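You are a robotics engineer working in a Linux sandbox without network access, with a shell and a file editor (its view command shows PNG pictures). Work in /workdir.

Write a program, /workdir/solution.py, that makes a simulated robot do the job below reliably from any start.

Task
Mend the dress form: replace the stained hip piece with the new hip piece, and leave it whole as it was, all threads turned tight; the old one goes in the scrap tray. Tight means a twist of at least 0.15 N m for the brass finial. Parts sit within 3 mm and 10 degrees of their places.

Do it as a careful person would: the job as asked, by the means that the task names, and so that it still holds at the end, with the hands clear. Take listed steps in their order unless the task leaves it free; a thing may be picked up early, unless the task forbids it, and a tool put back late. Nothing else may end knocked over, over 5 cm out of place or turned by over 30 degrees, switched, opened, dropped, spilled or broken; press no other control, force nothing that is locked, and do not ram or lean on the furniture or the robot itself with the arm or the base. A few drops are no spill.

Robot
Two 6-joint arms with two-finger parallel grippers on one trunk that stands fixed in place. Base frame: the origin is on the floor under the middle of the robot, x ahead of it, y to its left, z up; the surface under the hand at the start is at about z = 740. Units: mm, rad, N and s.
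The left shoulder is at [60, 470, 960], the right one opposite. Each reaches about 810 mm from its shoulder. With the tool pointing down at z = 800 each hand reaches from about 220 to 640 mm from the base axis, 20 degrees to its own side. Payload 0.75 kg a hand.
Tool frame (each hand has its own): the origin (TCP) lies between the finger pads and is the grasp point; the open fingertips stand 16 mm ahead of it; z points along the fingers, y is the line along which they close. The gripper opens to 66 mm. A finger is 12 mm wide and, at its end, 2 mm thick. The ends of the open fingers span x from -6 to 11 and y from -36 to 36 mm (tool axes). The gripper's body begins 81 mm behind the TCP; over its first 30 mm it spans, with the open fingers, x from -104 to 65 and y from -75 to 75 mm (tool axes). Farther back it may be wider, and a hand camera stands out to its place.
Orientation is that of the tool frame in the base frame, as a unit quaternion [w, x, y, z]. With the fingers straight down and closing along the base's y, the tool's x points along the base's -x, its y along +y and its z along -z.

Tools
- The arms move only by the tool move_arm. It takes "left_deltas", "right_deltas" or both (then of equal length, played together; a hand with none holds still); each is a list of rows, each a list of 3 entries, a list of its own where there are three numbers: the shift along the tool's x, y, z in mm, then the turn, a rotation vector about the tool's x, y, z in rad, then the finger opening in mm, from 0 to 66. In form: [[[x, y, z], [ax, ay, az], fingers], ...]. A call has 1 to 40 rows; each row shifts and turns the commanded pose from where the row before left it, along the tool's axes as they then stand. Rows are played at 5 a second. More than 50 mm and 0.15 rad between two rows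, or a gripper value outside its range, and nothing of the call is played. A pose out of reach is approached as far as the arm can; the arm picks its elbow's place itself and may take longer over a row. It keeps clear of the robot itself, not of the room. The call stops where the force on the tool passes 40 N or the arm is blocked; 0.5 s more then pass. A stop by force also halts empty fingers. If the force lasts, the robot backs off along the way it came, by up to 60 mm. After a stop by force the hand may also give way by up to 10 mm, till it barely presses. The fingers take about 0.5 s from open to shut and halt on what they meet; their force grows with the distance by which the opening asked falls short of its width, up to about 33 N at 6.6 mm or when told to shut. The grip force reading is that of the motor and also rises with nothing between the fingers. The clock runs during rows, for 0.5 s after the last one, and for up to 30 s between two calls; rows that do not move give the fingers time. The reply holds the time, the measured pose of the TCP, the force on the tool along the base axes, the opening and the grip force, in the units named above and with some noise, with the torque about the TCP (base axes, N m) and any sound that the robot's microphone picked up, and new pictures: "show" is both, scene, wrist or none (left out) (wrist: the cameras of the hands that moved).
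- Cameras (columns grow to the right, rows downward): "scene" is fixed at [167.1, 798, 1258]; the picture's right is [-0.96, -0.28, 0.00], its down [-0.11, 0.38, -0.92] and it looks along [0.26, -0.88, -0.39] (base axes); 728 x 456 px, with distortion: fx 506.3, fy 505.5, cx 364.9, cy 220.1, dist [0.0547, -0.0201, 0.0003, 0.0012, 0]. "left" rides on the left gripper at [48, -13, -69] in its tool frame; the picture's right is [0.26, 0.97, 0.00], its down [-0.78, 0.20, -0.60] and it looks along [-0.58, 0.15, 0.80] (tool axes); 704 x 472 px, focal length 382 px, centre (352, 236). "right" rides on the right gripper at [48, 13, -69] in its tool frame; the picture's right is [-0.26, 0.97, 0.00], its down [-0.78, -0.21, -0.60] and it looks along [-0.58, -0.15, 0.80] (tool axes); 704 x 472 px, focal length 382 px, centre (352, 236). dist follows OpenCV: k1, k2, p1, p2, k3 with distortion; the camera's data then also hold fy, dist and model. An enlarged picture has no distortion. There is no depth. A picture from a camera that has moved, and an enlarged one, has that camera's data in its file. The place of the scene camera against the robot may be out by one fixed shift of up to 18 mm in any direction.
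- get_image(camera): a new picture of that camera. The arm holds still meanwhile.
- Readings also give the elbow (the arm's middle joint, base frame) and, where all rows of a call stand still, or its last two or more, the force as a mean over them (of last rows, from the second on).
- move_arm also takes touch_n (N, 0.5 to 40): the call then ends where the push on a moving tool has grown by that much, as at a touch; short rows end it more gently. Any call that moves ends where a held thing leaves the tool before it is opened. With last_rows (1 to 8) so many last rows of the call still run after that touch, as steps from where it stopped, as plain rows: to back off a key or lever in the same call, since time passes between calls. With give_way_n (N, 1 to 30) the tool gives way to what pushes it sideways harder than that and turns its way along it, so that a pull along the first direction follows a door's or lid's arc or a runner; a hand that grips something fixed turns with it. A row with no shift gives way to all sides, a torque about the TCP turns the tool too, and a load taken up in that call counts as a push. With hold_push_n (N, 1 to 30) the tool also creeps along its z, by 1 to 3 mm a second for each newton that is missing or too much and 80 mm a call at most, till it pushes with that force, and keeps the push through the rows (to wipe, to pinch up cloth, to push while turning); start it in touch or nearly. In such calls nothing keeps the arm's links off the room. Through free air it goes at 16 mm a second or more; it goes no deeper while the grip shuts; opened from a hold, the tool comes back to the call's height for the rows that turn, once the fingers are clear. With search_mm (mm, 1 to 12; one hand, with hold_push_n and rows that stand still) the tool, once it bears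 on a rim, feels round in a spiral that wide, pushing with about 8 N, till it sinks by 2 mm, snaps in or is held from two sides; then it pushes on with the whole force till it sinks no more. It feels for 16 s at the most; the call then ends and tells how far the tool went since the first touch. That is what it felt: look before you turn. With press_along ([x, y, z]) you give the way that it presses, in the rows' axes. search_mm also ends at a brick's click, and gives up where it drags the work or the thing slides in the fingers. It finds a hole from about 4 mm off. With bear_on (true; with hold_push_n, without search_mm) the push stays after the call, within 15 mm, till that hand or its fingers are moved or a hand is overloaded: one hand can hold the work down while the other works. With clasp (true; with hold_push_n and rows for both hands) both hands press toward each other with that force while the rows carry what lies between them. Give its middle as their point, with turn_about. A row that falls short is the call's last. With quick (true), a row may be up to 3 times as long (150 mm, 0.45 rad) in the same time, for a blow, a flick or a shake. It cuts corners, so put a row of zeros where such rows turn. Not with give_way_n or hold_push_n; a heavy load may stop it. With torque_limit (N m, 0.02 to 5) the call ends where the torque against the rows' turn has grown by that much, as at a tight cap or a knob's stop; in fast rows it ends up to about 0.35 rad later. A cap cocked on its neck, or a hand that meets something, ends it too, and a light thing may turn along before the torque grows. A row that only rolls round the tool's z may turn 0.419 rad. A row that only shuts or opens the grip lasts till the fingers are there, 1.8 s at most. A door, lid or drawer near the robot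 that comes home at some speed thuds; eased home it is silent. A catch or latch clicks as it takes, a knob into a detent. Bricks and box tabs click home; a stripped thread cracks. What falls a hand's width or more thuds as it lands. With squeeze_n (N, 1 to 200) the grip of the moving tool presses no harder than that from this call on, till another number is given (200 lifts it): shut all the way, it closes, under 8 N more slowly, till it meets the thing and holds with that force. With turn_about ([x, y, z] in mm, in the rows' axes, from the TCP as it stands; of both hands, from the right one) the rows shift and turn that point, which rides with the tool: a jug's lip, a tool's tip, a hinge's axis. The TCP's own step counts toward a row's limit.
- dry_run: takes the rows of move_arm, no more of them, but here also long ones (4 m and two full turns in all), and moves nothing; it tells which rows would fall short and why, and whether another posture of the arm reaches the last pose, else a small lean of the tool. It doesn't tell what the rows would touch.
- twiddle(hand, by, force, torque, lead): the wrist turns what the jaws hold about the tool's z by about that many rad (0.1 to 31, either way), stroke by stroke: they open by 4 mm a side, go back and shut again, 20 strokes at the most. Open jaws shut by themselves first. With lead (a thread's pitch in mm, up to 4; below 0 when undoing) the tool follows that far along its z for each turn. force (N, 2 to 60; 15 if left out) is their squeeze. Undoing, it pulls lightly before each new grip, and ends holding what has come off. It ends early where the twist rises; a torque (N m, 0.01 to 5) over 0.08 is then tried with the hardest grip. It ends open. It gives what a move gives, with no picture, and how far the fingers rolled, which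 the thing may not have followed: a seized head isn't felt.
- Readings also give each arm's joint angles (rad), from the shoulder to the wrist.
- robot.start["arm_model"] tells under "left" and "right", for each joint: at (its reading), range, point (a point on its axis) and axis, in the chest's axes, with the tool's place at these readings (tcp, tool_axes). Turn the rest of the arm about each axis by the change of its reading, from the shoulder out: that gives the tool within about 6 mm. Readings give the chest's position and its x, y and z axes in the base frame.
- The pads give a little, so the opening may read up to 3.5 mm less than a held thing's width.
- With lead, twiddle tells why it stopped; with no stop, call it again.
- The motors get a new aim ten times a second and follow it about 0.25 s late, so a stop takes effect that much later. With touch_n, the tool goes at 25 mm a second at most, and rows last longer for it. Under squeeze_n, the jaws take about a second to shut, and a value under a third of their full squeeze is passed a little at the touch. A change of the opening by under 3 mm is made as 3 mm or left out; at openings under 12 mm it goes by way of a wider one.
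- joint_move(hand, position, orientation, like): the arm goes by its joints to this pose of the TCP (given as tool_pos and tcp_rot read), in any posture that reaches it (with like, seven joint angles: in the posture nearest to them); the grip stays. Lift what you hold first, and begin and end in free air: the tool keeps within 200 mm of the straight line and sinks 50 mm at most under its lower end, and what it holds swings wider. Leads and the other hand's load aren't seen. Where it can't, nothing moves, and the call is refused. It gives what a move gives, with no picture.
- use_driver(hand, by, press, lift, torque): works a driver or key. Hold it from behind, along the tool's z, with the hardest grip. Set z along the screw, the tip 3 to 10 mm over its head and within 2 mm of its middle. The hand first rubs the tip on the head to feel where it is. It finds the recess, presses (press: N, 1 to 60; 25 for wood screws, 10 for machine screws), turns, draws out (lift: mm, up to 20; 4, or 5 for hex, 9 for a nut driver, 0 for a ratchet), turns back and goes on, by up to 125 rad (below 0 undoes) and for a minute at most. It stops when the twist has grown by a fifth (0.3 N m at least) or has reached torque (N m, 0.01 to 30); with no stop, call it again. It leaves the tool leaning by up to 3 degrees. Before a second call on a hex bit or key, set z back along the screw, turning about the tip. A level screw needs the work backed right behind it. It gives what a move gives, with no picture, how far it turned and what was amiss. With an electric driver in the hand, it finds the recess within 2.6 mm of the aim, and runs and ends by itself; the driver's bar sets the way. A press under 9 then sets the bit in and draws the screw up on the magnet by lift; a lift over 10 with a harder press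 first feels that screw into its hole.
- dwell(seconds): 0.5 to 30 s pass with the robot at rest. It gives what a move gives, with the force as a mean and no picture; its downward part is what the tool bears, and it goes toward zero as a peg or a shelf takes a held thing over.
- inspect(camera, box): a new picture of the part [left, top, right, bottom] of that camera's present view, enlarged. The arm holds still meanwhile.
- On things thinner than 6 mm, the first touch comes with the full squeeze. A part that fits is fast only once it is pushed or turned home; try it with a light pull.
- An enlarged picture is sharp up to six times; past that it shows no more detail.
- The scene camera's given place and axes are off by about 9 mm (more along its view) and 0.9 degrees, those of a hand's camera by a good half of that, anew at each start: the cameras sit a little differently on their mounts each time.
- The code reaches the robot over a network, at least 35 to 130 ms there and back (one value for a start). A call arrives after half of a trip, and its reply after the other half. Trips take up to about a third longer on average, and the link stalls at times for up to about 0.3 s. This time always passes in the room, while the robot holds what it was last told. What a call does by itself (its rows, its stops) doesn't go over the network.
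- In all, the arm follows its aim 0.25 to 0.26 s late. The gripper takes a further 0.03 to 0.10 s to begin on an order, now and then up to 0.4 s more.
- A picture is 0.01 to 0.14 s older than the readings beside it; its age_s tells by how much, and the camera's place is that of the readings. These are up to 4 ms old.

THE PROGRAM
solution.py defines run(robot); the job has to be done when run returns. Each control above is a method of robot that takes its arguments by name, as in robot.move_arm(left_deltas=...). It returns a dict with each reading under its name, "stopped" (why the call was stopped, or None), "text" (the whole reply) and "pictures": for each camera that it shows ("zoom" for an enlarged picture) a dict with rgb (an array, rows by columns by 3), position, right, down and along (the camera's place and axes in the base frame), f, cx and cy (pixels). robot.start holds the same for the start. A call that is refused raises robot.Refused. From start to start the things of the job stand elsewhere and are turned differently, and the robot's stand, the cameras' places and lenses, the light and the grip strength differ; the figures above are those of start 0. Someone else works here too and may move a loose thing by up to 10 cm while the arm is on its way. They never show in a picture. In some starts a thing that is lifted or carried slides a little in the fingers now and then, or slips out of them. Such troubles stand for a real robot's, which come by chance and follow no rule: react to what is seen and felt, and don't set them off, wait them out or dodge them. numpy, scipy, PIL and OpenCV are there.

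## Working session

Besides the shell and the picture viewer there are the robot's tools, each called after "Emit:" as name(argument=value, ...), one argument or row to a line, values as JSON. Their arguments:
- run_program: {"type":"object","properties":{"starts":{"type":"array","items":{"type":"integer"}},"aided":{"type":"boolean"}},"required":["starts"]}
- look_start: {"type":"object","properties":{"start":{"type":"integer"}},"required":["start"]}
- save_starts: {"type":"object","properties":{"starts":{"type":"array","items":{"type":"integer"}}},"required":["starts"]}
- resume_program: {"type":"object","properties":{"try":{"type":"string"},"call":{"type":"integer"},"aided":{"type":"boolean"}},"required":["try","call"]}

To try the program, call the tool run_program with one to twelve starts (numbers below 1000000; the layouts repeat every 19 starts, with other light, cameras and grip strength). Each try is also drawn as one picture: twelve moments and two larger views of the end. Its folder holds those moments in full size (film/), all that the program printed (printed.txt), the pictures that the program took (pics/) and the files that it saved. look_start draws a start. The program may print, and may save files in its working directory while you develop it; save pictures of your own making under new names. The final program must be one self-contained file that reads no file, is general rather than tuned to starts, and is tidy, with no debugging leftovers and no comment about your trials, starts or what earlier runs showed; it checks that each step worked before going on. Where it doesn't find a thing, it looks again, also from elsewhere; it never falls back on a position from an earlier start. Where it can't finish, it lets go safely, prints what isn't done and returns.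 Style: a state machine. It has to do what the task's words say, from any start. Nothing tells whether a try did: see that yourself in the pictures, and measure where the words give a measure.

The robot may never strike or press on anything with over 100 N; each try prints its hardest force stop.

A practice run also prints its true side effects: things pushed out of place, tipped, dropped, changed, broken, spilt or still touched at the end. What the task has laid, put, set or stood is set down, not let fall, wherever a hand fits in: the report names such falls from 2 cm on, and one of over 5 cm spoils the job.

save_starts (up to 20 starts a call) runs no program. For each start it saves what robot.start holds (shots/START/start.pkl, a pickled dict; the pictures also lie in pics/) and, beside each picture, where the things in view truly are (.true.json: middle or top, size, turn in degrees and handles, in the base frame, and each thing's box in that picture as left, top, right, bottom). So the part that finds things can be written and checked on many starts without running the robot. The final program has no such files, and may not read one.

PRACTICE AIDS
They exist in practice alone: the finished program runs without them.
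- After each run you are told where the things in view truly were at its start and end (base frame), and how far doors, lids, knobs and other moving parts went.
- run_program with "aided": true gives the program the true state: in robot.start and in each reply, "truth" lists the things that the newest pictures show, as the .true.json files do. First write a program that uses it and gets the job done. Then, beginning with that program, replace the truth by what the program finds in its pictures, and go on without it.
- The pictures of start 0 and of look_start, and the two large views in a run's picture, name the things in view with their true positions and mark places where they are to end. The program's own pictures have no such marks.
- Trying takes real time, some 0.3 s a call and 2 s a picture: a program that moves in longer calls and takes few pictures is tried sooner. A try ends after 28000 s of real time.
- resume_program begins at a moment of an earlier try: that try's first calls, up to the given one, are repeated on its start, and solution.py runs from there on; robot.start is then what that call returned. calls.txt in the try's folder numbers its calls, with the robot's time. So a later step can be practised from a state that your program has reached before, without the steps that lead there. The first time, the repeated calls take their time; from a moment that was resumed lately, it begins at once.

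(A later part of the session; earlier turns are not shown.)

```bash
cd /workdir && wc -l src/*.py && cat src/i_hands.py
```

```text
   266 src/a_head.py
   288 src/b_shapes.py
   204 src/c_calib.py
   178 src/d_fit.py
   136 src/e_plan.py
   209 src/f_arm.py
   368 src/g_scene.py
   155 src/h_reach.py
   421 src/i_hands.py
   154 src/j_job.py
  2379 total


# ---------------------------------------------------------- handling parts

class Hands:
    """Takes parts, sets them down and threads them on the post."""

    def __init__(self, scene):
        self.scene, self.rig = scene, scene.rig
        self.grip = None

    def glance(self, arm, part, shift, turn):
        """Corrects a part's pose, or that of the form it sits on, by the arm's own camera."""
        doubt = part.doubt(shift, shift / 2, turn / 2, turn)
        if part in self.scene.stack:
            doubt = spread(shift, shift / 4, 0, turn * bool(part.shape.period))
        view = arm.close_up(cube(part.middle, part.shape.radius + 8 + shift))
        self.scene.fit({part: doubt}, [view], 2 * shift, OWN_EYE)

    def lookout(self, access):
        """Where the hand would come down lower than a loose part is tall, joint angles for a look from farther off."""
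        chain, space = access.arm.chain, self.scene.space(access.arm)
        backed = chain.true_pose(access.backed)
        if not self.scene.on_post(access.place):
            for distance in (70, 45):
                path = trace(chain, between(backed, backed.backed(distance), 25), access.backed, 0.06)
                if path and space.clearance(path[-1], access.grip.opening) > 10:
                    return path[-1:]
        return []

    def take(self, part, access):
        scene, arm, grip = self.scene, access.arm, access.grip
        scene.go_home(self.rig.other(arm))
        arm.jaws = grip.opening
        for q in self.lookout(access) + [access.backed]:
            scene.go(arm, q)
            self.glance(arm, part, 4.0, 4.0)
        arm.settle((part.pose @ grip.pose).backed(grip.backoff), within=2.0, tries=2)
        arm.glide(part.pose @ grip.pose, step=8)
        self.glance(arm, part, 2.0, 2.0)
        arm.settle(part.pose @ grip.pose, within=1.2, focus=Grip.PAD, tries=4)
        arm.set_jaws(0, squeeze_n=grip.squeeze)
        if abs(arm.opening - grip.width) > 3 + 0.1 * grip.width:
            raise Lost(part)
        self.hold(arm, part, grip)
        self.lift(arm)
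        self.check_hold(arm)

    def hold(self, arm, part, grip):
        self.scene.stack.pop(part, None)
        self.grip = grip
        arm.hold(part)

    def lift(self, arm):
        """Straight up, off the post or off the table."""
        goal = arm.tool.raised(self.scene.rise(arm.held.pose))
        arm.glide(goal, step=5, free=False)
        if arm.tool.p[2] < goal.p[2] - 12:
            raise Trouble(f"the {arm.held.name} doesn't come up")

    def still_holds(self, arm):
        return arm.jaws == 0 and arm.opening > 0.6 * self.grip.width

    def check_hold(self, arm):
        """Finds how the part lies in the fingers now, for it may have slid or swung."""
        part, scene = arm.held, self.scene
        if not self.still_holds(arm):
            raise Lost(part)
        view = arm.close_up(cube(part.middle, part.shape.radius + 14))
        pads, across, found = arm.tool(Grip.PAD), arm.tool.R[:, 1], []
        sinking = unit(across * across[2] - UP)
        for slide, swing in itertools.product((0, 5, 11), np.radians((0, 8, -8, 17, -17, 28, -28))):
            slip = Pose(pads + slide * sinking, rot_exp(swing * across)) @ Pose(-pads)
            guess = copy.copy(part)
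            guess.pose = slip @ part.pose
            fit = Fit({guess: guess.doubt(3, 3, 4, 5)}, [view], scene.others(part), 6, OWN_EYE)
            found.append((fit.score(guess), fit.pose(guess)))
            if fit.score(guess) > 2 * SEEN:
                break
        score, pose = max(found, key=lambda hit: hit[0])
        if score < SEEN:
            raise Lost(part)
        scene.put(part, pose)

    def lower(self, arm, goal, above=0):
        """Down, step by step, till the part bears on what is under it."""
        for depth in range(3 - above, 16, 3):
            before = arm.tool.p[2]
            arm.glide(goal.raised(-depth), step=2, free=False)
            if arm.tool.p[2] > max(before - 1.0, goal.p[2] - depth + 3.5):
                break
        arm.relax()

    def release(self, arm):
        arm.held = None
        arm.set_jaws(self.grip.opening)
        arm.glide(arm.tool.backed(self.grip.backoff), step=8, free=False)

    def set_down(self, access):
        scene, arm, part = self.scene, access.arm, access.arm.held
        scene.go_home(self.rig.other(arm))
        scene.go(arm, access.lifted)
        if scene.in_tray(part.at(access.place)):
            self.check_tray(self.rig.other(arm))
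        self.check_hold(arm)
        goal = access.place @ arm.carry.inv()
        arm.glide(goal.raised(7), step=6)
        arm.settle(goal.raised(7), within=2.5, tries=2)
        self.lower(arm, goal)
        self.release(arm)
        part.pose = access.place
        self.glance(arm, part, 4.0, 5.0)

    def abandon(self, arm):
        """Sets down by touch alone what the hand holds."""
        if arm.held:
            access = Reach(self.scene, arm.held).way_to_park(arm, self.grip)
            self.scene.go_home(self.rig.other(arm))
            self.scene.go(arm, access.lifted)
            self.lower(arm, access.place @ arm.carry.inv(), above=36)
            self.release(arm)

    def check_tray(self, watcher):
        tray, before = self.scene.tray, self.scene.tray.corners
        views = self.scene.look_round(watcher, tray.middle, 150, 380, 35, 1)
        self.scene.fit({tray: spread(3, 0.1, 0, 1.5)}, views, 8)
        if np.abs(tray.corners - before).max() > 6:
            raise Trouble("the scrap tray has moved")

    def thread(self, access):
        """Puts the part on the post while the other hand's camera watches."""
        scene, arm, part = self.scene, access.arm, access.arm.held
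        watcher, turn = self.rig.other(arm), (scene.stand.pose.inv() @ access.place).yaw()

        def at(height):
            return scene.stand.pose.raised(height).spun(turn) @ arm.carry.inv()

        def height():
            return part.pose.p[2] - scene.stand.pose.p[2]

        def watch():
            points = np.r_[part.corners, [scene.stand.pose([0, 0, POST_TOP - 25])]]
            view = watcher.close_up(cube(points[:, None], 8))
            scene.fit({part: part.doubt(1.0, 1.0, 1.5, 1.5), scene.stand: spread(0.5, 0.5, 0, 0.3)}, [view], 4)

        def line_up(above):
            for _ in range(3):
                arm.settle(at(above), within=0.6, focus=arm.carry.p, weights=np.array([1, 1, 0.3, 25, 25, 10]), tries=4)
                watch()
                if np.linalg.norm((part.pose.p - scene.stand.pose.p)[:2]) < 0.9:
                    break

        scene.go_home(watcher)
        scene.go(arm, access.lifted)
        self.check_hold(arm)
        size = part.shape.height / 2 + 40
        views = scene.look_round(watcher, scene.stand.pose([0, 0, POST_TOP - 25 + size]), size, 190, 8, 2)
        scene.fit({part: part.doubt(3, 3, 3, 3), scene.stand: spread(4, 2, 0, 3)}, views, 8)
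        arm.glide(at(STUD_TOP + 6), step=5)
        if part.entry < STUD_TOP:
            arm.glide(at(part.entry + 5), step=4, free=False)
        line_up(part.entry + 5)
        steps = [part.entry - 6] + [z for z in (POST_TOP - 8, 160, 120, 80) if part.rest + 5 < z < part.entry]
        misses = 0
        while steps:
            arm.glide(at(steps[0]), step=2 if steps[0] > 190 else 4, free=False)
            if height() < steps[0] + 3.7:
                steps.pop(0)
                continue
            misses += 1
            if misses > 5:
                raise Trouble(f"the {part.name} doesn't go on the post")
            arm.glide(at(height() + 5), step=2, free=False)
            watch()
            line_up(height())
        if height() > part.rest + 8:
            arm.glide(at(part.rest + 3), step=4, free=False)
        self.lower(arm, at(part.rest))
        self.view_seat(part, watcher)
        if height() > part.rest + 2.5:
            raise Trouble(f"the {part.name} sticks on the post")
        self.release(arm)
        self.view_seat(part, watcher)

    def view_seat(self, part, arm):
        """Finds from the side how a part sits on what is under it."""
        scene = self.scene
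        views = scene.look_round(arm, part.middle - 10 * UP, part.shape.radius + 20, 190, 12, 1)
        scene.stack.pop(part, None)
        scene.fit({part: part.doubt(1.5, 3, 2, 4), scene.stand: spread(2, 1, 0, 2)}, views, 6)
        if self.rig.other(arm).held is not part:
            scene.mount(part)

    def seek(self, body):
        """Finds a lost thing again. A part that was over the post may have slid down it."""
        scene, body = self.scene, self.scene.carrier(body)
        arm = scene.nearer((scene.stand.pose or Pose()).p)
        if body is scene.stand:
            scene.search(body)
            if scene.stack:
                self.view_seat(max(scene.stack, key=scene.stack.get), arm)
            return
        if isinstance(body, Part) and body.pose and scene.on_post(body.pose):
            turn = np.pi * (np.cos(body.pose.yaw() - scene.stand.pose.yaw()) < 0)
            scene.go_home(self.rig.other(arm))
            for height in np.arange(body.rest, body.seat - 0.1, -6):
                body.pose = scene.stand.pose.raised(height).spun(turn)
                with contextlib.suppress(Lost):
                    return self.view_seat(body, arm)
        scene.search(body)

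    def get_clear(self, arm):
        """After trouble: lifts what is still held, or opens and draws back."""
        if arm.held and self.still_holds(arm):
            if self.scene.space(arm).clearance(arm.q, arm.opening, arm.load) < 12:
                self.lift(arm)
            return
        arm.held = None
        if arm.jaws == 0:
            arm.relax()
            arm.set_jaws(min(arm.opening + 22, OPEN) if arm.opening > 12 else 45)
        if self.scene.space(arm).clearance(arm.q, arm.opening) < 20:
            paths = (trace(arm.chain, between(arm.tool, arm.tool.raised(4).backed(distance), 8), arm.q, 0.0)
                     for distance in (60, 45, 30, 20, 10))
            arm.follow(next(filter(None, paths), [arm.q]), free=False)


# -------------------------------------------------------- turning the finial

TIGHT, TIGHTENED_TO = 0.15, 0.22
PITCH, HARDEST = 1.0, 200


class Wrench:
    """One hand steadies the stand while the other turns the finial, stroke by stroke."""

    SPREAD_JAWS, PRESS = 50.0, 22.0
    CLEAR_JAWS, WIDTH, PADS_AT, BEAR_DOWN = 38.0, 24.0, 16.5, 5.0

    def __init__(self, hands):
        self.hands, self.scene, self.finial = hands, hands.scene, hands.scene.finial
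        self.arm = self.scene.nearer(self.scene.stand.pose.p)
        self.helper = self.scene.rig.other(self.arm)
        self.height = self.scene.stack[self.finial]
        self.grip, self.azimuth, self.low, self.high = None, 0.0, 0.0, 0.0
        self.anchor = self.pressed_at = None
        self.views = []

    def __enter__(self):
        scene, arm = self.scene, self.arm
        scene.go_home(arm)
        self.steady()
        backed = self.choose_sweep()
        arm.jaws = self.CLEAR_JAWS
        scene.go(arm, backed)
        self.look()
        self.measure(4.0)
        arm.settle(self.pose(self.azimuth).backed(30), within=2.0, tries=2)
        arm.glide(self.pose(self.azimuth), step=6)
        return self

    def __exit__(self, trouble, *_):
        if trouble is None:
            if not self.arm.held:
                self.swing((self.low + self.high) / 2)
                self.arm.glide(self.arm.tool.backed(30), step=8)
            self.helper.relax()
            self.helper.glide(self.helper.tool.raised(8), step=3, free=False)
            self.helper.glide(self.helper.tool.backed(70), step=8)

    def on_base(self, azimuth, dip):
        """The tool pose with both fingertips on the stand's base."""
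        R = aim(azimuth, dip)
        return Pose(self.scene.stand.pose.p - 36 * level(azimuth) + 17 * UP - R @ [9, 0, 15.5], R)

    def steady(self):
        scene, helper = self.scene, self.helper
        space, options = scene.space(helper), []
        natural = heading(scene.stand.pose.p - helper.chain.shoulder)
        for off, dip in itertools.product(range(-70, 71, 10), (31, 35)):
            above = self.on_base(natural + off, dip).raised(10)
            for _, q in helper.chain.postures([above]):
                back = trace(helper.chain, between(above, above.backed(70), 25), q, 0.06)
                gap = min(space.clearance(step, self.SPREAD_JAWS) for step in [q] + back) if back else 0
                if gap > 3:
                    cost = awkwardness(q) + awkwardness(back[-1]) + abs(off) + 15 * max(12 - gap, 0)
                    options.append((cost, natural + off, dip, back[-1]))
        if not options:
            raise Trouble("no hand can steady the stand")
        _, azimuth, dip, backed = min(options, key=lambda option: option[0])
        helper.jaws = self.SPREAD_JAWS
        scene.go(helper, backed, show=True)
        scene.fit({scene.stand: spread(4, 1, 0, 2)}, [helper.look()], 8)
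        touching = self.on_base(azimuth, dip)
        helper.glide(touching.raised(10), step=8)
        helper.settle(touching.raised(10), within=2.0, tries=2)
        helper.glide(touching, step=3, free=False)
        helper.follow(helper.line(touching, 2), free=False, push=-self.PRESS * UP)
        self.pressed_at = scene.stand.pose.p

    def axes(self, azimuth, height):
        return Pose(self.scene.stand.pose([0, 0, height]), rot_z(np.radians(azimuth)))

    def pose(self, azimuth):
        return self.axes(azimuth, self.height) @ self.anchor

    def choose_sweep(self):
        """Picks the grip and the azimuths between which the hand swings; returns joint angles to start from."""
        chain, space = self.arm.chain, self.scene.space(self.arm, [self.finial])
        self.azimuth = heading(self.scene.stand.pose.p - chain.shoulder)

        def posture(pose):
            found = [q for _, q in chain.postures([pose]) if q[4] > 0.3 and q[2] > 0.5 and abs(q[5]) < 1.9]
            return found[0] if found and space.clearance(found[0], self.CLEAR_JAWS) > 3 else None

        def works(grip, azimuth, *heights):
            return all(posture(self.axes(azimuth, z) @ grip.pose) is not None for z in heights)

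        def limit(grip, step):
            azimuth = self.azimuth
            while works(grip, azimuth + step, self.finial.seat, STUD_TOP + 7):
                azimuth += step
            return azimuth

        grips = [Grip(self.PADS_AT, 0, dip, self.WIDTH, HARDEST, 0) for dip in (90, 80, 72, 62)]
        sweeps = [(grip, limit(grip, -10), limit(grip, 10)) for grip in grips
                  if works(grip, self.azimuth, STUD_TOP + HOVER)]
        if not sweeps:
            raise Trouble("the finial is out of reach")
        self.grip, self.low, self.high = max(sweeps, key=lambda s: min(s[2] - s[1], 170) + 2 * s[0].dip)
        self.anchor = self.grip.pose
        return posture(self.pose(self.azimuth).backed(30))

    def look(self):
        self.views = self.views[-1:] + [self.arm.close_up(cube(self.finial.pose.p, 32))]

    def measure(self, shift=2.5):
        """Finds the form, and then its axis by the finial alone, for the ring and the bust have play."""
        scene, finial = self.scene, self.finial
        rise = 1.0 if len(self.views) > 1 else 0.3
        scene.fit({scene.stand: spread(shift, rise, 0, 1.5)}, self.views, 2 * shift, OWN_EYE)
        alone = Fit({finial: spread(1, rise, 0.5, 0)}, self.views, (), 2.0, OWN_EYE)
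        if alone.score(finial) > SEEN:
            scene.put(scene.stand, scene.stand.pose.shifted((alone.pose(finial).p - finial.pose.p) * [1, 1, 0]))

    def swing(self, azimuth, **options):
        """Round the finial, or with it: then the hand follows the thread and bears down a little."""
        turning = self.arm.jaws == 0 and not self.arm.held
        if turning:
            self.height += (azimuth - self.azimuth) / 360 * PITCH
            self.height = self.scene.stack[self.finial] = np.clip(self.height, self.finial.seat, self.finial.rest)
            self.scene.put(self.scene.stand, self.scene.stand.pose)
        count = int(abs(azimuth - self.azimuth) / 7) + 1
        poses = [self.pose(a) for a in np.linspace(self.azimuth, azimuth, count + 1)[1:]]
        path = trace(self.arm.chain, poses, self.arm.q)
        if path is None:
            raise Trouble("the hand can't swing round the finial")
        self.azimuth = azimuth
        self.arm.follow(path, free=not turning, push=-self.BEAR_DOWN * turning * UP, **options)

    def grasp(self, azimuth):
        self.swing(azimuth)
        self.look()
        self.measure()
        if np.linalg.norm(self.scene.stand.pose.p - self.pressed_at) > 9:
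            raise Trouble("the stand has crept from under the fingers")
        self.arm.settle(self.pose(azimuth), within=1.0, focus=Grip.PAD, weights=np.array([1, 1, 0.5, 22, 22, 10]), tries=3)
        self.arm.set_jaws(0, squeeze_n=HARDEST)
        if abs(self.arm.opening - self.WIDTH) > 4:
            raise Trouble("the fingers miss the finial")
        self.anchor = self.axes(azimuth, self.height).inv() @ self.arm.tool

    def let_go(self):
        self.arm.relax()
        self.arm.set_jaws(self.CLEAR_JAWS)
        self.anchor = self.grip.pose
        self.look()

    def comes_up(self):
        """A light pull tells whether the thread has let go; if so the hand now holds the finial."""
        before = self.arm.tool
        self.arm.glide(before.raised(8), step=3, free=False)
        if self.arm.tool.p[2] < before.p[2] + 3.5:
            self.arm.glide(before, step=3, free=False)
            return False
        self.finial.pose = self.arm.tool @ before.inv() @ self.finial.pose
        self.hands.hold(self.arm, self.finial, self.grip)
        return True

    def unscrew(self):
        """Turns the finial till it is free, and lifts it off."""
        turns_left = (self.finial.rest - self.height) / PITCH + 0.35
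        while turns_left > -6:
            self.grasp(self.low)
            self.swing(self.high)
            turns_left -= (self.high - self.low) / 360
            if turns_left < 0 and self.comes_up():
                self.height = STUD_TOP + 7
                self.arm.glide(self.pose(self.azimuth), step=3, free=False)
                self.swing((self.low + self.high) / 2)
                return self.hands.lift(self.arm)
            self.let_go()
        raise Trouble("the finial doesn't come loose")

    def tighten(self):
        """Turns till the twist is there or the pads slip; returns the greatest twist."""
        running, peak, slipped = [], 0.0, 0.0
        for _ in range(int(14 * 360 / (self.high - self.low))):
            self.grasp(self.high)
            twist = 0.0
            while self.azimuth > self.low + 1 and peak < TIGHTENED_TO and slipped < 90:
                step = 4 if twist > 0.06 else 13 if self.height < self.finial.seat + 1.5 else 40
                self.swing(max(self.azimuth - step, self.low), relax=False)
                running.append(-self.arm.twist / np.sin(np.radians(self.grip.dip)))
                twist = running[-1] - min(np.median(running), 0.09)
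                slipped = slipped + step if 0.12 < peak > twist else 0.0
                peak = max(peak, twist)
            self.let_go()
            if peak >= TIGHTENED_TO or slipped >= 90:
                break
        return peak
```

```bash
cd /workdir && cat src/j_job.py && cat solution.py
```

```text
# ------------------------------------------------------------------ the job

class State(enum.Enum):
    EXPLORE = enum.auto()
    DECIDE = enum.auto()
    UNSCREW = enum.auto()
    TAKE = enum.auto()
    PUT = enum.auto()
    TIGHTEN = enum.auto()
    INSPECT = enum.auto()
    RECOVER = enum.auto()
    GIVE_UP = enum.auto()
    DONE = enum.auto()


class Job:
    """The state machine. Each state is a method that returns the next; trouble leads to RECOVER."""

    PATIENCE, MOST_STATES = 14, 150

    def __init__(self, robot):
        self.rig = Rig(robot)
        self.scene = Scene(self.rig)
        self.hands = Hands(self.scene)
        self.explored = self.tight = False
        self.part, self.missing, self.troubles = None, [], 0

    def run(self, state=State.EXPLORE):
        for count in itertools.count():
            if state is State.DONE:
                return
            try:
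                state = getattr(self, state.name.lower())() if count < self.MOST_STATES else self.give_up()
            except (Trouble, self.rig.robot.Refused) as trouble:
                print(f"{state.name}: {trouble}")
                self.troubles += 1
                if isinstance(trouble, Lost):
                    self.miss(trouble.body)
                hopeless = isinstance(trouble, Hopeless) or self.troubles >= self.PATIENCE
                state = State.GIVE_UP if hopeless else State.RECOVER

    def miss(self, body):
        if body not in self.missing:
            self.missing.append(body)

    def explore(self):
        self.scene.explore()
        self.explored = True
        return State.DECIDE

    def decide(self):
        """Picks the next step from where the parts are."""
        scene = self.scene
        if any(arm.held for arm in self.rig.arms):
            return State.PUT
        if scene.on_post(scene.old.pose):
            if scene.finial in scene.stack:
                return State.UNSCREW
            parts = (scene.finial, scene.ring, scene.bust, scene.old)
            self.part = next(part for part in parts if scene.on_post(part.pose))
            return State.TAKE
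        if not scene.in_tray(scene.old):
            self.part = scene.old
            return State.TAKE
        parts = (scene.new, scene.bust, scene.ring, scene.finial)
        self.part = next((part for part in parts if part not in scene.stack), None)
        if self.part:
            return State.TAKE
        return State.INSPECT if self.tight else State.TIGHTEN

    def unscrew(self):
        with Wrench(self.hands) as wrench:
            wrench.unscrew()
        return State.DECIDE

    def take(self):
        self.hands.take(self.part, Reach(self.scene, self.part).way_to_take())
        return State.PUT

    def put(self):
        arm = next(arm for arm in self.rig.arms if arm.held)
        access = Reach(self.scene, arm.held).way_to_put(arm, self.hands.grip)
        if self.scene.on_post(access.place):
            self.hands.thread(access)
        else:
            self.hands.set_down(access)
        return State.DECIDE

    def tighten(self):
        scene, finial = self.scene, self.scene.finial
        with Wrench(self.hands) as wrench:
            twist = wrench.tighten()
        self.hands.view_seat(finial, wrench.helper)
        gap = finial.pose.p[2] - scene.stand.pose.p[2] - finial.seat
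        if twist < TIGHT or gap > 1.2:
            raise Trouble(f"the finial stands {gap:.1f} mm off its seat at a twist of {twist:.2f} N m")
        self.tight = True
        print(f"The finial is tightened to {twist:.2f} N m.")
        return State.DECIDE

    def inspect(self):
        scene = self.scene
        scene.locate(scene.old)
        scene.locate(scene.stand)
        if not scene.in_tray(scene.old):
            return State.DECIDE
        for arm in self.rig.arms:
            scene.go_home(arm)
        print("The dress form is mended and the stained hip piece is in the scrap tray.")
        return State.DONE

    def recover(self):
        """Gets the hands free of trouble and finds again what is missing."""
        hands, blind = self.hands, []
        for arm in self.rig.arms:
            if arm.held:
                self.miss(arm.held)
                try:
                    hands.check_hold(arm)
                    self.missing.remove(arm.held)
                except Lost:
                    blind.append(arm)
        for arm in sorted(self.rig.arms, key=lambda arm: -arm.tool.p[2]):
            hands.get_clear(arm)
        for arm in blind:
            hands.abandon(arm)
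        if not self.explored:
            self.missing.clear()
            return State.EXPLORE
        self.missing.sort(key=lambda body: self.scene.carrier(body) is not self.scene.stand)
        while self.missing:
            hands.seek(self.missing[0])
            self.missing.pop(0)
        return State.DECIDE

    def give_up(self):
        """Sets down what is held, draws the hands back and tells what is left to do."""
        scene, hands = self.scene, self.hands
        for step in (hands.get_clear, hands.abandon, scene.go_home):
            for arm in self.rig.arms:
                with contextlib.suppress(Trouble, self.rig.robot.Refused):
                    step(arm)
        steps = [(self.explored and scene.old.pose and scene.in_tray(scene.old), "the stained hip piece is not in the tray")]
        steps += [(part in scene.stack, f"the {part.name} is not on the form")
                  for part in (scene.new, scene.bust, scene.ring, scene.finial)]
        steps += [(self.tight, "the finial has not been tightened")]
        print("Not done:", "; ".join(words for done, words in steps if not done) or "the last check failed")
        return State.DONE


def run(robot):
    Job(robot).run()
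import sys; sys.path.insert(0,'/workdir/dev')
from dbg import *
import x_torque
def run(robot):
    Job.PATIENCE=5
    main(robot)
```

```bash
cd /workdir && cat src/f_arm.py
```

```text
# ------------------------------------------------------------------- arms

class Trouble(Exception):
    """A step did not work out."""


class OutOfReach(Trouble):
    """The robot could not follow the rows."""


OPEN = 66.0
STILL = ([0.0, 0.0, 0.0], [0.0, 0.0, 0.0])
JOINT_SETS = np.array(list(itertools.product((False, True), repeat=6)))


class Arm:
    """Moves one arm by its joints, making up for sag and friction.

    The robot keeps a commanded pose that can't be read. It is reckoned as the pose of the
    joint angles `command`, moved by `drift`; a Kalman filter finds the drift and the friction.
    """

    JITTER, POSE_JITTER = 0.002, np.array([0.5, 0.5, 1.0, 0.003, 0.003, 0.003])

    def __init__(self, rig, hand):
        self.rig, self.hand = rig, hand
        self.chain = Chain(hand, rig.robot.start)
        self.jaws = OPEN
        self.held, self.carry = None, Pose()
        self.friction = np.ones(6)
        self.doubt = np.diag([0.0] * 6 + [0.25 ** 2] * 6)
        self.read(rig.robot.start)
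        self.forget_command()

    @property
    def tool(self):
        return self.chain.true_pose(self.q)

    @property
    def load(self):
        """What the hand holds, in tool axes."""
        return self.held and self.held.at(self.carry)

    def hold(self, body):
        """From now on the body rides with the tool, as it lies now."""
        self.held, self.carry = body, self.tool.inv() @ body.pose

    def read(self, reply):
        chain, hand = self.chain, self.hand
        coarse = np.delete(reply[hand + "_joint angles"], 2) * chain.signs
        picture = reply["pictures"].get(hand)
        if picture:
            R = nearest_rotation(np.transpose([picture[k] for k in ("right", "down", "along")])) @ chain.mount.R.T
        else:
            R = Rotation.from_quat(np.roll(reply[hand + "_tcp_rot"], -1)).as_matrix()
        noise = np.array([0.1] * 3 + [0.0003 if picture else 0.0007] * 3)
        J = chain.jacobian(coarse) / noise[:, None]
        miss = chain.read_pose(coarse).to(Pose(reply[hand + "_tool_pos"], R)) / noise
        self.q = coarse + np.linalg.solve(J.T @ J + np.eye(6) / 0.0007 ** 2, J.T @ miss)
        self.opening = reply[hand + "_opening"]
        self.twist = self.tool.R[:, 2] @ reply[hand + "_wrist_torque"]
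        if self.held:
            self.held.pose = self.tool @ self.carry

    def forget_command(self):
        self.command, self.drift = self.q - self.chain.sag(self.q), Pose()
        self.doubt[:6] = self.doubt[:, :6] = 0.0
        self.add_doubt(5 * self.POSE_JITTER)

    def add_doubt(self, at_tool):
        to_origin = lever(-self.tool.p)
        self.doubt[:6, :6] += (to_origin * at_tool ** 2) @ to_origin.T

    def learn(self, wanted, sense, distance):
        """Corrects drift and friction by where the joints came to rest after a move through free air."""
        J, trail = self.chain.jacobian(wanted), self.chain.stiction(wanted)
        miss = J @ (self.q - wanted)
        self.add_doubt((0.08 + distance / 2000) * self.POSE_JITTER + 0.05 * np.abs(miss))
        slope = np.c_[lever(self.tool.p), -J * sense * trail]
        noise = np.diag(self.POSE_JITTER ** 2) + (J * (self.JITTER ** 2 + ((1 - np.abs(sense)) * trail) ** 2)) @ J.T
        gain = self.doubt @ slope.T @ np.linalg.inv(slope @ self.doubt @ slope.T + noise)
        change = gain @ miss
        self.doubt -= gain @ slope @ self.doubt
        self.drift = Pose().nudged(change[:6]) @ self.drift
        self.friction = np.clip(self.friction + change[6:], 0.3, 2.5)

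    def aim_for(self, q, sense=0.0, push=np.zeros(3)):
        """The command that brings the joints to q, each in its sense, and lets the tool push with a force."""
        strain = 1e-3 * JOINT_GIVE * (push @ self.chain.jacobian(q)[:3])
        return q - self.chain.sag(q) + strain + sense * self.friction * self.chain.stiction(q)

    def rows(self, aims):
        rows = []
        for goal in aims:
            for count in range(int(np.abs(goal - self.command).max() / 0.4) + 1, 60):
                poses = [self.chain.read_pose(q) for q in np.linspace(self.command, goal, count + 1)]
                poses[0] = self.drift @ poses[0]
                steps = [(a.R.T @ (b.p - a.p), rot_log(a.R.T @ b.R)) for a, b in zip(poses, poses[1:])]
                if all(np.linalg.norm(shift) < 48 and np.linalg.norm(turn) < 0.145 for shift, turn in steps):
                    break
            rows += [[shift.round(4).tolist(), turn.round(6).tolist(), self.jaws] for shift, turn in steps]
            self.command, self.drift = goal, Pose()
        return rows

    def play(self, rows, show=False, **options):
        for first in range(0, len(rows), 40):
            reply = self.rig.robot.move_arm(show="wrist" if show and first + 40 >= len(rows) else "none",
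                                            **{self.hand + "_deltas": rows[first:first + 40]}, **options)
            self.rig.note(reply)
            short = any("out of reach" in key for key in reply)
            if reply["stopped"] or short:
                for arm in self.rig.arms:
                    arm.forget_command()
                if reply["stopped"]:
                    raise Trouble(f"the {self.hand} arm {reply['stopped']}")
                raise OutOfReach(f"the {self.hand} arm fell short of its aim")

    def follow(self, path, free=True, relax=True, show=False, push=np.zeros(3)):
        """Goes along a joint path; relaxed at its end, the joints don't creep on."""
        senses = np.clip(np.diff([self.q, *path], axis=0) * len(path) / 0.004, -1, 1)
        last_stretch = path[-1] - (self.q if len(path) < 4 else path[-4])
        distance = sum(travel(a, b) for a, b in zip([self.q, *path], path))
        aims = [self.aim_for(q, sense, push) for q, sense in zip(path, senses)]
        self.play(self.rows(aims + [aims[-1], self.aim_for(path[-1], 0.0, push)] * relax), show)
        if np.abs(self.q - path[-1]).max() > 0.25:
            self.forget_command()
        elif free:
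            self.learn(path[-1], senses[-1] * (np.abs(last_stretch) > 0.003), distance)

    def line(self, goal, step):
        """Joint path along a straight line of the tool."""
        path = trace(self.chain, between(self.tool, goal, step), self.q)
        if path is None:
            raise Trouble(f"the {self.hand} arm can't follow its line")
        return path

    def glide(self, goal, step=6.0, **options):
        self.follow(self.line(goal, step), **options)

    def correction(self, goal, focus, weights):
        """Joint angles nearer to a pose, with as few joints moved as is worth their jitter."""
        tool = self.tool
        J = self.chain.jacobian(self.q)
        J[:3] += np.cross(J[3:].T, tool.R @ focus).T
        J = J * weights[:, None]
        miss = np.r_[goal(focus) - tool(focus), tool.to(goal)[3:]] * weights
        steps = np.linalg.solve((J.T @ J) * JOINT_SETS[:, :, None] * JOINT_SETS[:, None] + 25 * np.eye(6),
                                ((miss @ J) * JOINT_SETS)[..., None])[..., 0]
        jitter = JOINT_SETS @ (J ** 2).sum(0) * self.JITTER ** 2
        return self.q + steps[np.argmin(((steps @ J.T - miss) ** 2).sum(1) + jitter)], np.linalg.norm(miss)

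    def settle(self, goal, within=0.8, focus=np.zeros(3), weights=np.array([1, 1, 1, 22, 22, 22.0]), tries=5):
        """Creeps onto a pose in free air, judged at a point of the tool; returns the miss that is left."""
        for _ in range(tries):
            q, miss = self.correction(goal, focus, weights)
            if miss < within or np.array_equal(q, self.q):
                return miss
            self.nudge(q)
        return self.correction(goal, focus, weights)[1]

    def nudge(self, q, free=True, steps=1):
        start, sense = self.q, np.sign(q - self.q)
        aims = [self.aim_for(on_way, sense) for on_way in np.linspace(start, q, steps + 1)[1:]]
        self.play(self.rows(aims + [aims[-1], self.aim_for(q)]))
        if free:
            self.learn(q, sense, travel(start, q))

    def relax(self):
        """Stops pressing on whatever the tool has met."""
        self.play(self.rows([self.aim_for(self.q)]))

    def set_jaws(self, opening, **options):
        self.jaws = float(opening)
        self.play([[*STILL, self.jaws]], **options)

    def look(self):
        if self.hand not in self.rig.reply["pictures"]:
            self.play([[*STILL, self.jaws]], show=True)
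        return View(self.rig.reply["pictures"][self.hand], [self, self.rig.other(self)])

    def close_up(self, points):
        """A picture that is enlarged round these points."""
        plain = self.rig.robot.start["pictures"][self.hand]
        size = np.array(plain["rgb"].shape[1::-1], float)
        x = self.chain.camera_pose(self.q).inv()(points).reshape(-1, 3)
        uv = np.clip(plain["f"] * x[:, :2] / np.maximum(x[:, 2:], 1.0) + size / 2, 0, size)
        half = size / 2 * np.clip((np.ptp(uv, axis=0) / size).max(), 1 / 6, 0.98)
        middle = np.clip((uv.min(0) + uv.max(0)) / 2, half, size - half)
        edges = [int(round(edge)) for edge in np.r_[middle - half, middle + half]]
        picture = self.rig.robot.inspect(camera=self.hand, box=edges)["pictures"]["zoom"]
        return View(picture, [self, self.rig.other(self)])


class Rig:
    """Both arms and the link to the robot."""

    def __init__(self, robot):
        self.robot, self.reply = robot, robot.start
        self.arms = [Arm(self, hand) for hand in HANDS]

    def other(self, arm):
        return self.arms[1 - self.arms.index(arm)]

    def note(self, reply):
        self.reply = reply
        for arm in self.arms:
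            arm.read(reply)
```

```bash
cd /workdir && cat src/g_scene.py
```

```text
# ------------------------------------------------------------------ the scene

# Postures of the left arm, high over the table; the right arm mirrors them.
HOME = np.array([0.0, -0.51, 1.87, 0.0, 1.5, 0.3])
SURVEY = np.array([[0.0, -0.51, 1.87, 0.22, 1.64, 1.34], [0.28, 0.47, 0.82, -0.83, 1.69, -2.09],
                   [0.09, -0.19, 1.53, -0.74, 1.94, -0.53], [-1.0, -0.14, 1.66, 0.07, 1.47, -1.24],
                   [-1.14, 0.08, 1.43, 0.8, 1.92, 0.79], [-1.04, -0.14, 1.6, 0.37, 0.95, 2.47],
                   [-0.39, 0.11, 1.41, 0.08, 1.35, 2.46], [-0.29, -0.64, 2.0, 0.35, 1.37, 1.5]])
WORK_AREA = np.array([(160.0, -650.0), (800.0, 650.0)])
HOVER, LIFT = 28.0, 50.0  # a part's height over the stud, and over the table, when it is carried off
SEEN = 0.3  # least share of a thing's marks that must lie on edges
OWN_EYE = 0.25  # a hand is that much surer of its own camera's place than of the other's


class Lost(Trouble):
    """A thing is not where it was thought to be."""

    def __init__(self, body):
        super().__init__(f"the {body.name} is not where it was")
        self.body = body


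class Hopeless(Trouble):
    """Trying again would not help."""


class Part(Body):
    """A piece of the form, with heights of its foot over the stand's.

    It has to find its way on at entry, slides down to rest, and belongs at seat.
    """

    def __init__(self, name, shape, grips, entry, rest, seat=None):
        super().__init__(name, shape)
        self.grips, self.entry, self.rest, self.seat = grips, entry, rest, seat or rest

    def turns(self):
        """The turns after which it looks the same."""
        return np.arange(0, 6.28, max(self.shape.period, np.pi / 12))

    def doubt(self, shift, rise, tilt, yaw):
        return spread(shift, rise, tilt, yaw if self.shape.period or self.pose.tilt() > 30 else 0.0)


class Grip:
    """A tool pose in a part's axes, with the width between the pads and how little it is liked."""

    PAD, SQUEEZE = np.array([1.5, 0.0, 10.0]), 28.0

    def __init__(self, height, azimuth, dip, width, penalty=0.0):
        R = aim(azimuth, dip)
        self.pose = Pose(height * UP - R @ self.PAD, R)
        self.dip, self.width, self.penalty = dip, width, penalty
        self.opening = min(width + 20.0, OPEN)
        self.backoff = 45.0 if width < 35 else 75.0

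    def as_held(self, carry):
        grip = copy.copy(self)
        grip.pose = carry.inv()
        return grip


def grips(*kinds):
    """Each kind gives the pads' height on the part, their width there, azimuths, dips and a penalty."""
    return [Grip(height, azimuth, dip, width, penalty + 10 * k)
            for height, width, azimuths, dips, penalty in kinds for azimuth in azimuths for k, dip in enumerate(dips)]


ENDS, FLANKS, ALL_ROUND = (0, 180), (90, 270), range(0, 360, 15)
HIP_GRIPS = grips((30, 53, ENDS, (33, 28, 39), 0), (48, 46, ENDS, (20, 47, 14, 53), 60),
                  (38, 50, ENDS, (60, 75, 90), 40), (55, 59, FLANKS, (33, 55), 1000))
BUST_GRIPS = grips((13, 43, ENDS, (38, 44), 0), (13, 44, ENDS, (51, 58), 100), (13, 60, FLANKS, (38, 50), 1000))
RING_GRIPS = grips((8, 30.5, ALL_ROUND, (90,), 0), (9.3, 30.5, ALL_ROUND, (72,), 10), (10, 30.5, ALL_ROUND, (62,), 30))
FINIAL_GRIPS = grips((16.5, 24, ALL_ROUND, (90, 72, 62), 0), (16.5, 24, ALL_ROUND, (40, 28), 200))


def mirrored(arm, q):
    return q * np.where([1, 0, 0, 1, 0, 1], arm.chain.side, 1.0)


def awkwardness(q):
    """A cost for postures near a joint's limit, a straight elbow or a straight wrist."""
    room = np.minimum(q - JOINT_LOW, JOINT_HIGH - q)
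    return 300 * (np.maximum(0.3 - room, 0).sum() + max(0.7 - q[2], 0) / 2 + 2 * max(0.45 - abs(q[4]), 0))


class Scene:
    """What is known of the things on the table, and the moves and looks that keep it known."""

    def __init__(self, rig):
        self.rig, self.floor, self.table_top = rig, TABLE_Z, None
        hip = hip_shape()
        self.stand, self.leaflet = Body("stand", stand_shape()), Body("leaflet", leaflet_shape())
        self.tray, self.board = Body("scrap tray", tray_shape()), Body("spare part board", board_shape())
        self.old = Part("stained hip piece", hip, HIP_GRIPS, STUD_TOP, 48.0)
        self.new = Part("new hip piece", hip, HIP_GRIPS, STUD_TOP, 48.0)
        self.bust = Part("bust piece", bust_shape(), BUST_GRIPS, STUD_TOP, 110.0)
        self.ring = Part("neck ring", ring_shape(), RING_GRIPS, POST_TOP, 198.0)
        self.finial = Part("finial", finial_shape(), FINIAL_GRIPS, STUD_TOP, 214.0, 208.0)
        self.stack = {part: part.seat for part in (self.old, self.bust, self.ring, self.finial)}
        self.bodies = [self.leaflet, self.stand, self.tray, self.board, self.new, *self.stack]

    # ---- what is where

    def carrier(self, body):
        """The stand and the parts that are seated on it count as one."""
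        return self.stand if body in self.stack else body

    def whole(self, body):
        """The body as pictures show it."""
        if self.carrier(body) is not self.stand:
            return body
        layers = [(self.stand.shape, 0.0)] + [(part.shape, round(2 * z) / 2) for part, z in self.stack.items()]
        return Body(self.stand.name, stacked(*layers), self.stand.pose)

    def others(self, *bodies):
        apart = [self.carrier(body) for body in bodies]
        return [self.whole(b) for b in self.bodies if b.pose and b not in apart and b not in self.stack]

    def put(self, body, pose):
        if self.carrier(body) is self.stand:
            self.stand.pose = pose
            for part, z in self.stack.items():
                part.pose = pose and pose.raised(z)
            return
        body.pose = pose
        for arm in self.rig.arms:
            if arm.held is body:
                arm.hold(body)

    def on_post(self, pose):
        x, y, z = self.stand.pose.inv()(pose.p)
        return np.hypot(x, y) < 12 and z > 40

    def rise(self, pose):
        """How far a part has to be lifted from there before it can be carried."""
        return max(self.stand.pose.p[2] + STUD_TOP + HOVER - pose.p[2], 0.0) if self.on_post(pose) else LIFT

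    def height(self, part):
        return part.pose.p[2] - self.stand.pose.p[2]

    def seated(self, part):
        """Whether a part is all the way down on the post, and the right way round."""
        turned = part.shape.period and abs(wrap(part.pose.yaw() - self.stand.pose.yaw(), part.shape.period)) > 0.5
        return self.on_post(part.pose) and -4 < self.height(part) - part.seat < part.rest - part.seat + 3 and not turned

    def mount(self, part):
        """Counts a part to the form if it is seated."""
        if self.seated(part):
            self.stack[part] = np.clip(self.height(part), part.seat, part.rest)
            self.put(self.stand, self.stand.pose)

    def in_tray(self, part):
        corners = self.tray.pose.inv()(part.corners)
        return np.abs(corners[:, :2]).max() < 86 and corners[:, 2].min() < 9

    # ---- getting about

    def space(self, arm, without=(), other_home=False):
        other = self.rig.other(arm)
        balls = [arm_points(other.chain, mirrored(other, HOME) if other_home else other.q, other.opening)]
        balls += [padded(b.pose(b.shape.skin), 0.0) for b in self.bodies if b.pose and b not in (*without, arm.held)]
        unseen = max((b.shape.height + 12 for b in self.bodies if b.pose is None), default=0.0)
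        return Space(arm.chain, self.floor + unseen, np.concatenate(balls))

    def route(self, arm, q):
        return self.space(arm).route(arm.q, q, max(arm.opening, arm.jaws), arm.load)

    def go(self, arm, q, show=False):
        for _ in range(3):
            way = self.route(arm, q)
            if way is None:
                raise Trouble(f"the {arm.hand} arm finds no free way")
            legs = zip([arm.q, *way], way)
            with contextlib.suppress(OutOfReach):
                arm.follow([q for a, b in legs for q in eased(a, b, arm.chain, 0.6 if arm.held else 1.0)], show=show)
            if travel(arm.q, q) < 20:
                return
        raise Trouble(f"the {arm.hand} arm doesn't get where it should")

    def go_home(self, arm):
        """If the way is barred, the other arm goes first."""
        for mover in (arm, self.rig.other(arm), arm):
            home = mirrored(mover, HOME)
            if travel(mover.q, home) > 20 and self.route(mover, home):
                self.go(mover, home)
            if travel(arm.q, mirrored(arm, HOME)) <= 20:
                return
        raise Trouble(f"the {arm.hand} arm can't get out of the way")

    def nearer(self, point):
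        """The nearer of the free arms."""
        return min(self.rig.arms, key=lambda arm: (bool(arm.held), np.linalg.norm(point - arm.chain.shoulder)))

    # ---- looking

    def survey(self):
        """Pictures of the whole table from both hands."""
        views = []
        for arm in self.rig.arms:
            self.go_home(self.rig.other(arm))
            for q in SURVEY:
                self.go(arm, mirrored(arm, q), show=True)
                views.append(arm.look())
        return views

    def vantage(self, arm, target, size, distance, elevation, unlike=(), apart=60.0):
        """Takes the camera to a free view of a ball round the target, some degrees apart from earlier eyes."""
        options, sights = [], [unit(target - eye) for eye in unlike]
        for dip, roll in itertools.product((elevation, min(elevation + 20, 70)), (0, 75, -75)):
            looking = arm.chain.looking(dip, roll)
            tries = [(aim(azimuth, dip)[:, 2], Pose(R=rot_z(np.radians(azimuth))) @ looking, farther)
                     for azimuth in range(0, 360, 15) for farther in (0, 60, 140)]
            poses = [pose.shifted(target - (distance + farther) * way) for way, pose, farther in tries]
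            for k, q in arm.chain.postures(poses):
                way, _, farther = tries[k]
                alike = sum(max(apart - np.degrees(np.arccos(min(abs(way @ sight), 1))), 0) for sight in sights)
                cost = 3 * farther + 6 * (dip - elevation) + 25 * alike + awkwardness(q) + 0.25 * travel(arm.q, q)
                options.append((cost, target - (distance + farther) * way, q))
        space = self.space(arm)
        for _, eye, q in sorted(options, key=lambda option: option[0]):
            if (space.clearance(q, OPEN) > 22 and not space.blocks(eye, target + size * unit(eye - target))
                    and space.route(arm.q, q, OPEN)):
                arm.jaws = OPEN
                return self.go(arm, q, show=True)
        raise Trouble(f"the {arm.hand} arm finds no place to look from")

    def look_round(self, arm, target, size, distance, elevation, count, apart=60.0, enlarged=True):
        views = []
        for _ in range(count):
            self.vantage(arm, target, size, distance, elevation, [v.camera.p for v in views], apart)
            views.append(arm.close_up(cube(target, size)) if enlarged else arm.look())
        return views

    def fit(self, spreads, views, reach, view_spread=1.0):
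        """Moves the bodies to where the views show them. The first must be seen; the others may be hidden."""
        wholes = {body: self.whole(body) for body in spreads}
        fit = Fit({wholes[body]: spreads[body] for body in spreads}, views, self.others(*spreads), reach, view_spread)
        for k, (body, whole) in enumerate(wholes.items()):
            if fit.score(whole) < SEEN and (k == 0 or fit.in_sight(whole)):
                raise Lost(body)
        for body, whole in wholes.items():
            self.put(body, fit.pose(whole))

    def attitudes(self, body):
        """The ways in which a thing may rest, the likelier ones first."""
        shape = self.whole(body).shape
        step = np.clip(20 / shape.radius, 0.13, 0.35)

        def turned(period, *lies):
            return [shape.resting(rot_z(yaw) @ R, self.floor + z) for R, z in lies
                    for yaw in np.arange(0, max(period, step), step)]

        if body is self.stand or not isinstance(body, Part):
            return [turned(shape.period, (np.eye(3), 0))]
        leaning = [(rot_exp(0.26 * level(azimuth)), 0) for azimuth in range(0, 360, 60)]
        lying = [(rot_exp([turn, 0, 0]), 4) for turn in (1.65, -1.65, np.pi)]
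        return [turned(shape.period, (np.eye(3), 0), (np.eye(3), 12), *leaning), turned(2 * np.pi, *lying)]

    def find(self, body, views, around=None, within=170.0):
        """Searches the views for a thing, round a place or all over the table; tells whether it is there."""
        area = WORK_AREA if around is None else (around[:2] - within, around[:2] + within)
        shape, others = self.whole(body).shape, self.others(body)
        tall = [other for other in others if other not in (self.tray, self.board)]
        loose = isinstance(body, Part)
        found = []
        for attitudes in self.attitudes(body):
            for pose in scan(shape, attitudes, area, views, tall):
                guess = Body(body.name, shape, pose)
                doubt = spread(6, 5, 7, 12) if loose else spread(10, 2, 0, 10)
                fit = Fit({guess: doubt}, views, others, np.clip(shape.radius / 8, 6, 25))
                found.append((fit.score(guess), fit.pose(guess)))
            score, pose = max(found, key=lambda hit: hit[0], default=(0.0, None))
            if score > SEEN + 0.1:
                break
        if score >= SEEN:
            self.put(body, pose)
        return score >= SEEN

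    def locate(self, body):
        """Takes a close look at a thing from two sides."""
        whole = self.whole(body)
        arm = self.nearer(whole.middle)
        self.go_home(self.rig.other(arm))
        loose, radius = isinstance(whole, Part), whole.shape.radius
        views = self.look_round(arm, whole.middle, 10 + 1.1 * radius, 280, 45, 2)
        self.fit({body: spread(5, 4, 6, 8) if loose else spread(5, 2, 0, 6)}, views, 8)

    def search(self, body):
        """Looks for a thing round its last place, then all over the table, then in each quarter of it."""
        before = body.pose
        last = before and np.r_[before.p[:2], self.floor]
        self.put(body, None)
        quarters = [np.array([x, y, self.floor]) for y in (130, -130, 390, -390) for x in (300, 500)]
        for place in [last] * (last is not None) + [None] + quarters:
            if place is None:
                views = self.survey()
            else:
                arm = self.nearer(place)
                self.go_home(self.rig.other(arm))
                views = self.look_round(arm, place, 130, 330, 55, 4, 30, enlarged=False)
            if self.find(body, views, place):
                if body is self.stand and before and np.cos(body.pose.yaw() - before.yaw()) < 0:
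                    self.put(body, body.pose.spun(np.pi))
                try:
                    return self.locate(body)
                except Lost:
                    self.put(body, None)
        raise Hopeless(f"the {body.name} is nowhere to be seen")

    def explore(self):
        """Calibrates the arms and finds all things."""
        calibration, views = Calibration(arm.chain for arm in self.rig.arms), []

        def calibrate(more):
            views.extend(more)
            for view in more:
                calibration.add(view)
            points = calibration.solve()
            for view in views:
                view.update()
            return min(points)

        if calibrate([arm.look() for arm in self.rig.arms] + self.survey()) < 60 and calibrate(self.survey()) < 60:
            raise Trouble("the pictures show too little to calibrate the arms")
        for body in (self.leaflet, self.stand, self.tray, self.board, self.new):
            near = self.board.pose.p if body is self.new else None
            if not self.find(body, views, near, 135):
                self.search(body)
        close = []
        for arm in self.rig.arms:
            self.go_home(self.rig.other(arm))
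            close += self.look_round(arm, self.whole(self.stand).middle, 70, 260, 12, 4, 22, enlarged=False)
        calibrate(close)
        self.face_front(close)
        self.floor = self.stand.pose.p[2]
        for body in (self.leaflet, self.tray, self.board):
            body.pose = body.pose.raised(self.floor - body.pose.p[2])
            self.fit({body: spread(5, 0.1, 0, 2)}, views, 8)
        self.fit({self.new: spread(5, 3, 2, 2)}, views, 8)
        self.find_table(views)

    def find_table(self, views):
        """The lowest and highest x and y of the top: what all fits of its edges agree on, and all that bears things."""
        shape, others, tops = table_shape(), self.others(), []
        for pose in scan(shape, [Pose(self.floor * UP)], ((450, -250), (780, 250)), views, others):
            guess = Body("table", shape, pose)
            fit = Fit({guess: spread(10, 0.1, 0, 1)}, views, others, 20)
            if fit.score(guess) > 0.7 * SEEN:
                tops.append(guess.at(fit.pose(guess)).corners[:, :2])
        sure = [body.corners[:, :2] for body in (self.stand, self.tray, self.board)]
        if tops:
            sure.append([np.max([top.min(0) for top in tops], axis=0), np.min([top.max(0) for top in tops], axis=0)])
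        self.table_top = np.concatenate(sure).min(0), np.concatenate(sure).max(0)

    def face_front(self, views):
        """Fits the form both ways round and keeps the better."""
        form, found = self.whole(self.stand), []
        for turn in (0.0, np.pi):
            guess = form.at(form.pose.spun(turn))
            fit = Fit({guess: spread(5, 3, 0, 6)}, views, self.others(self.stand), 8)
            found.append((fit.score(guess), fit.pose(guess)))
        score, pose = max(found, key=lambda hit: hit[0])
        if score < SEEN:
            raise Lost(self.stand)
        self.put(self.stand, pose)
```

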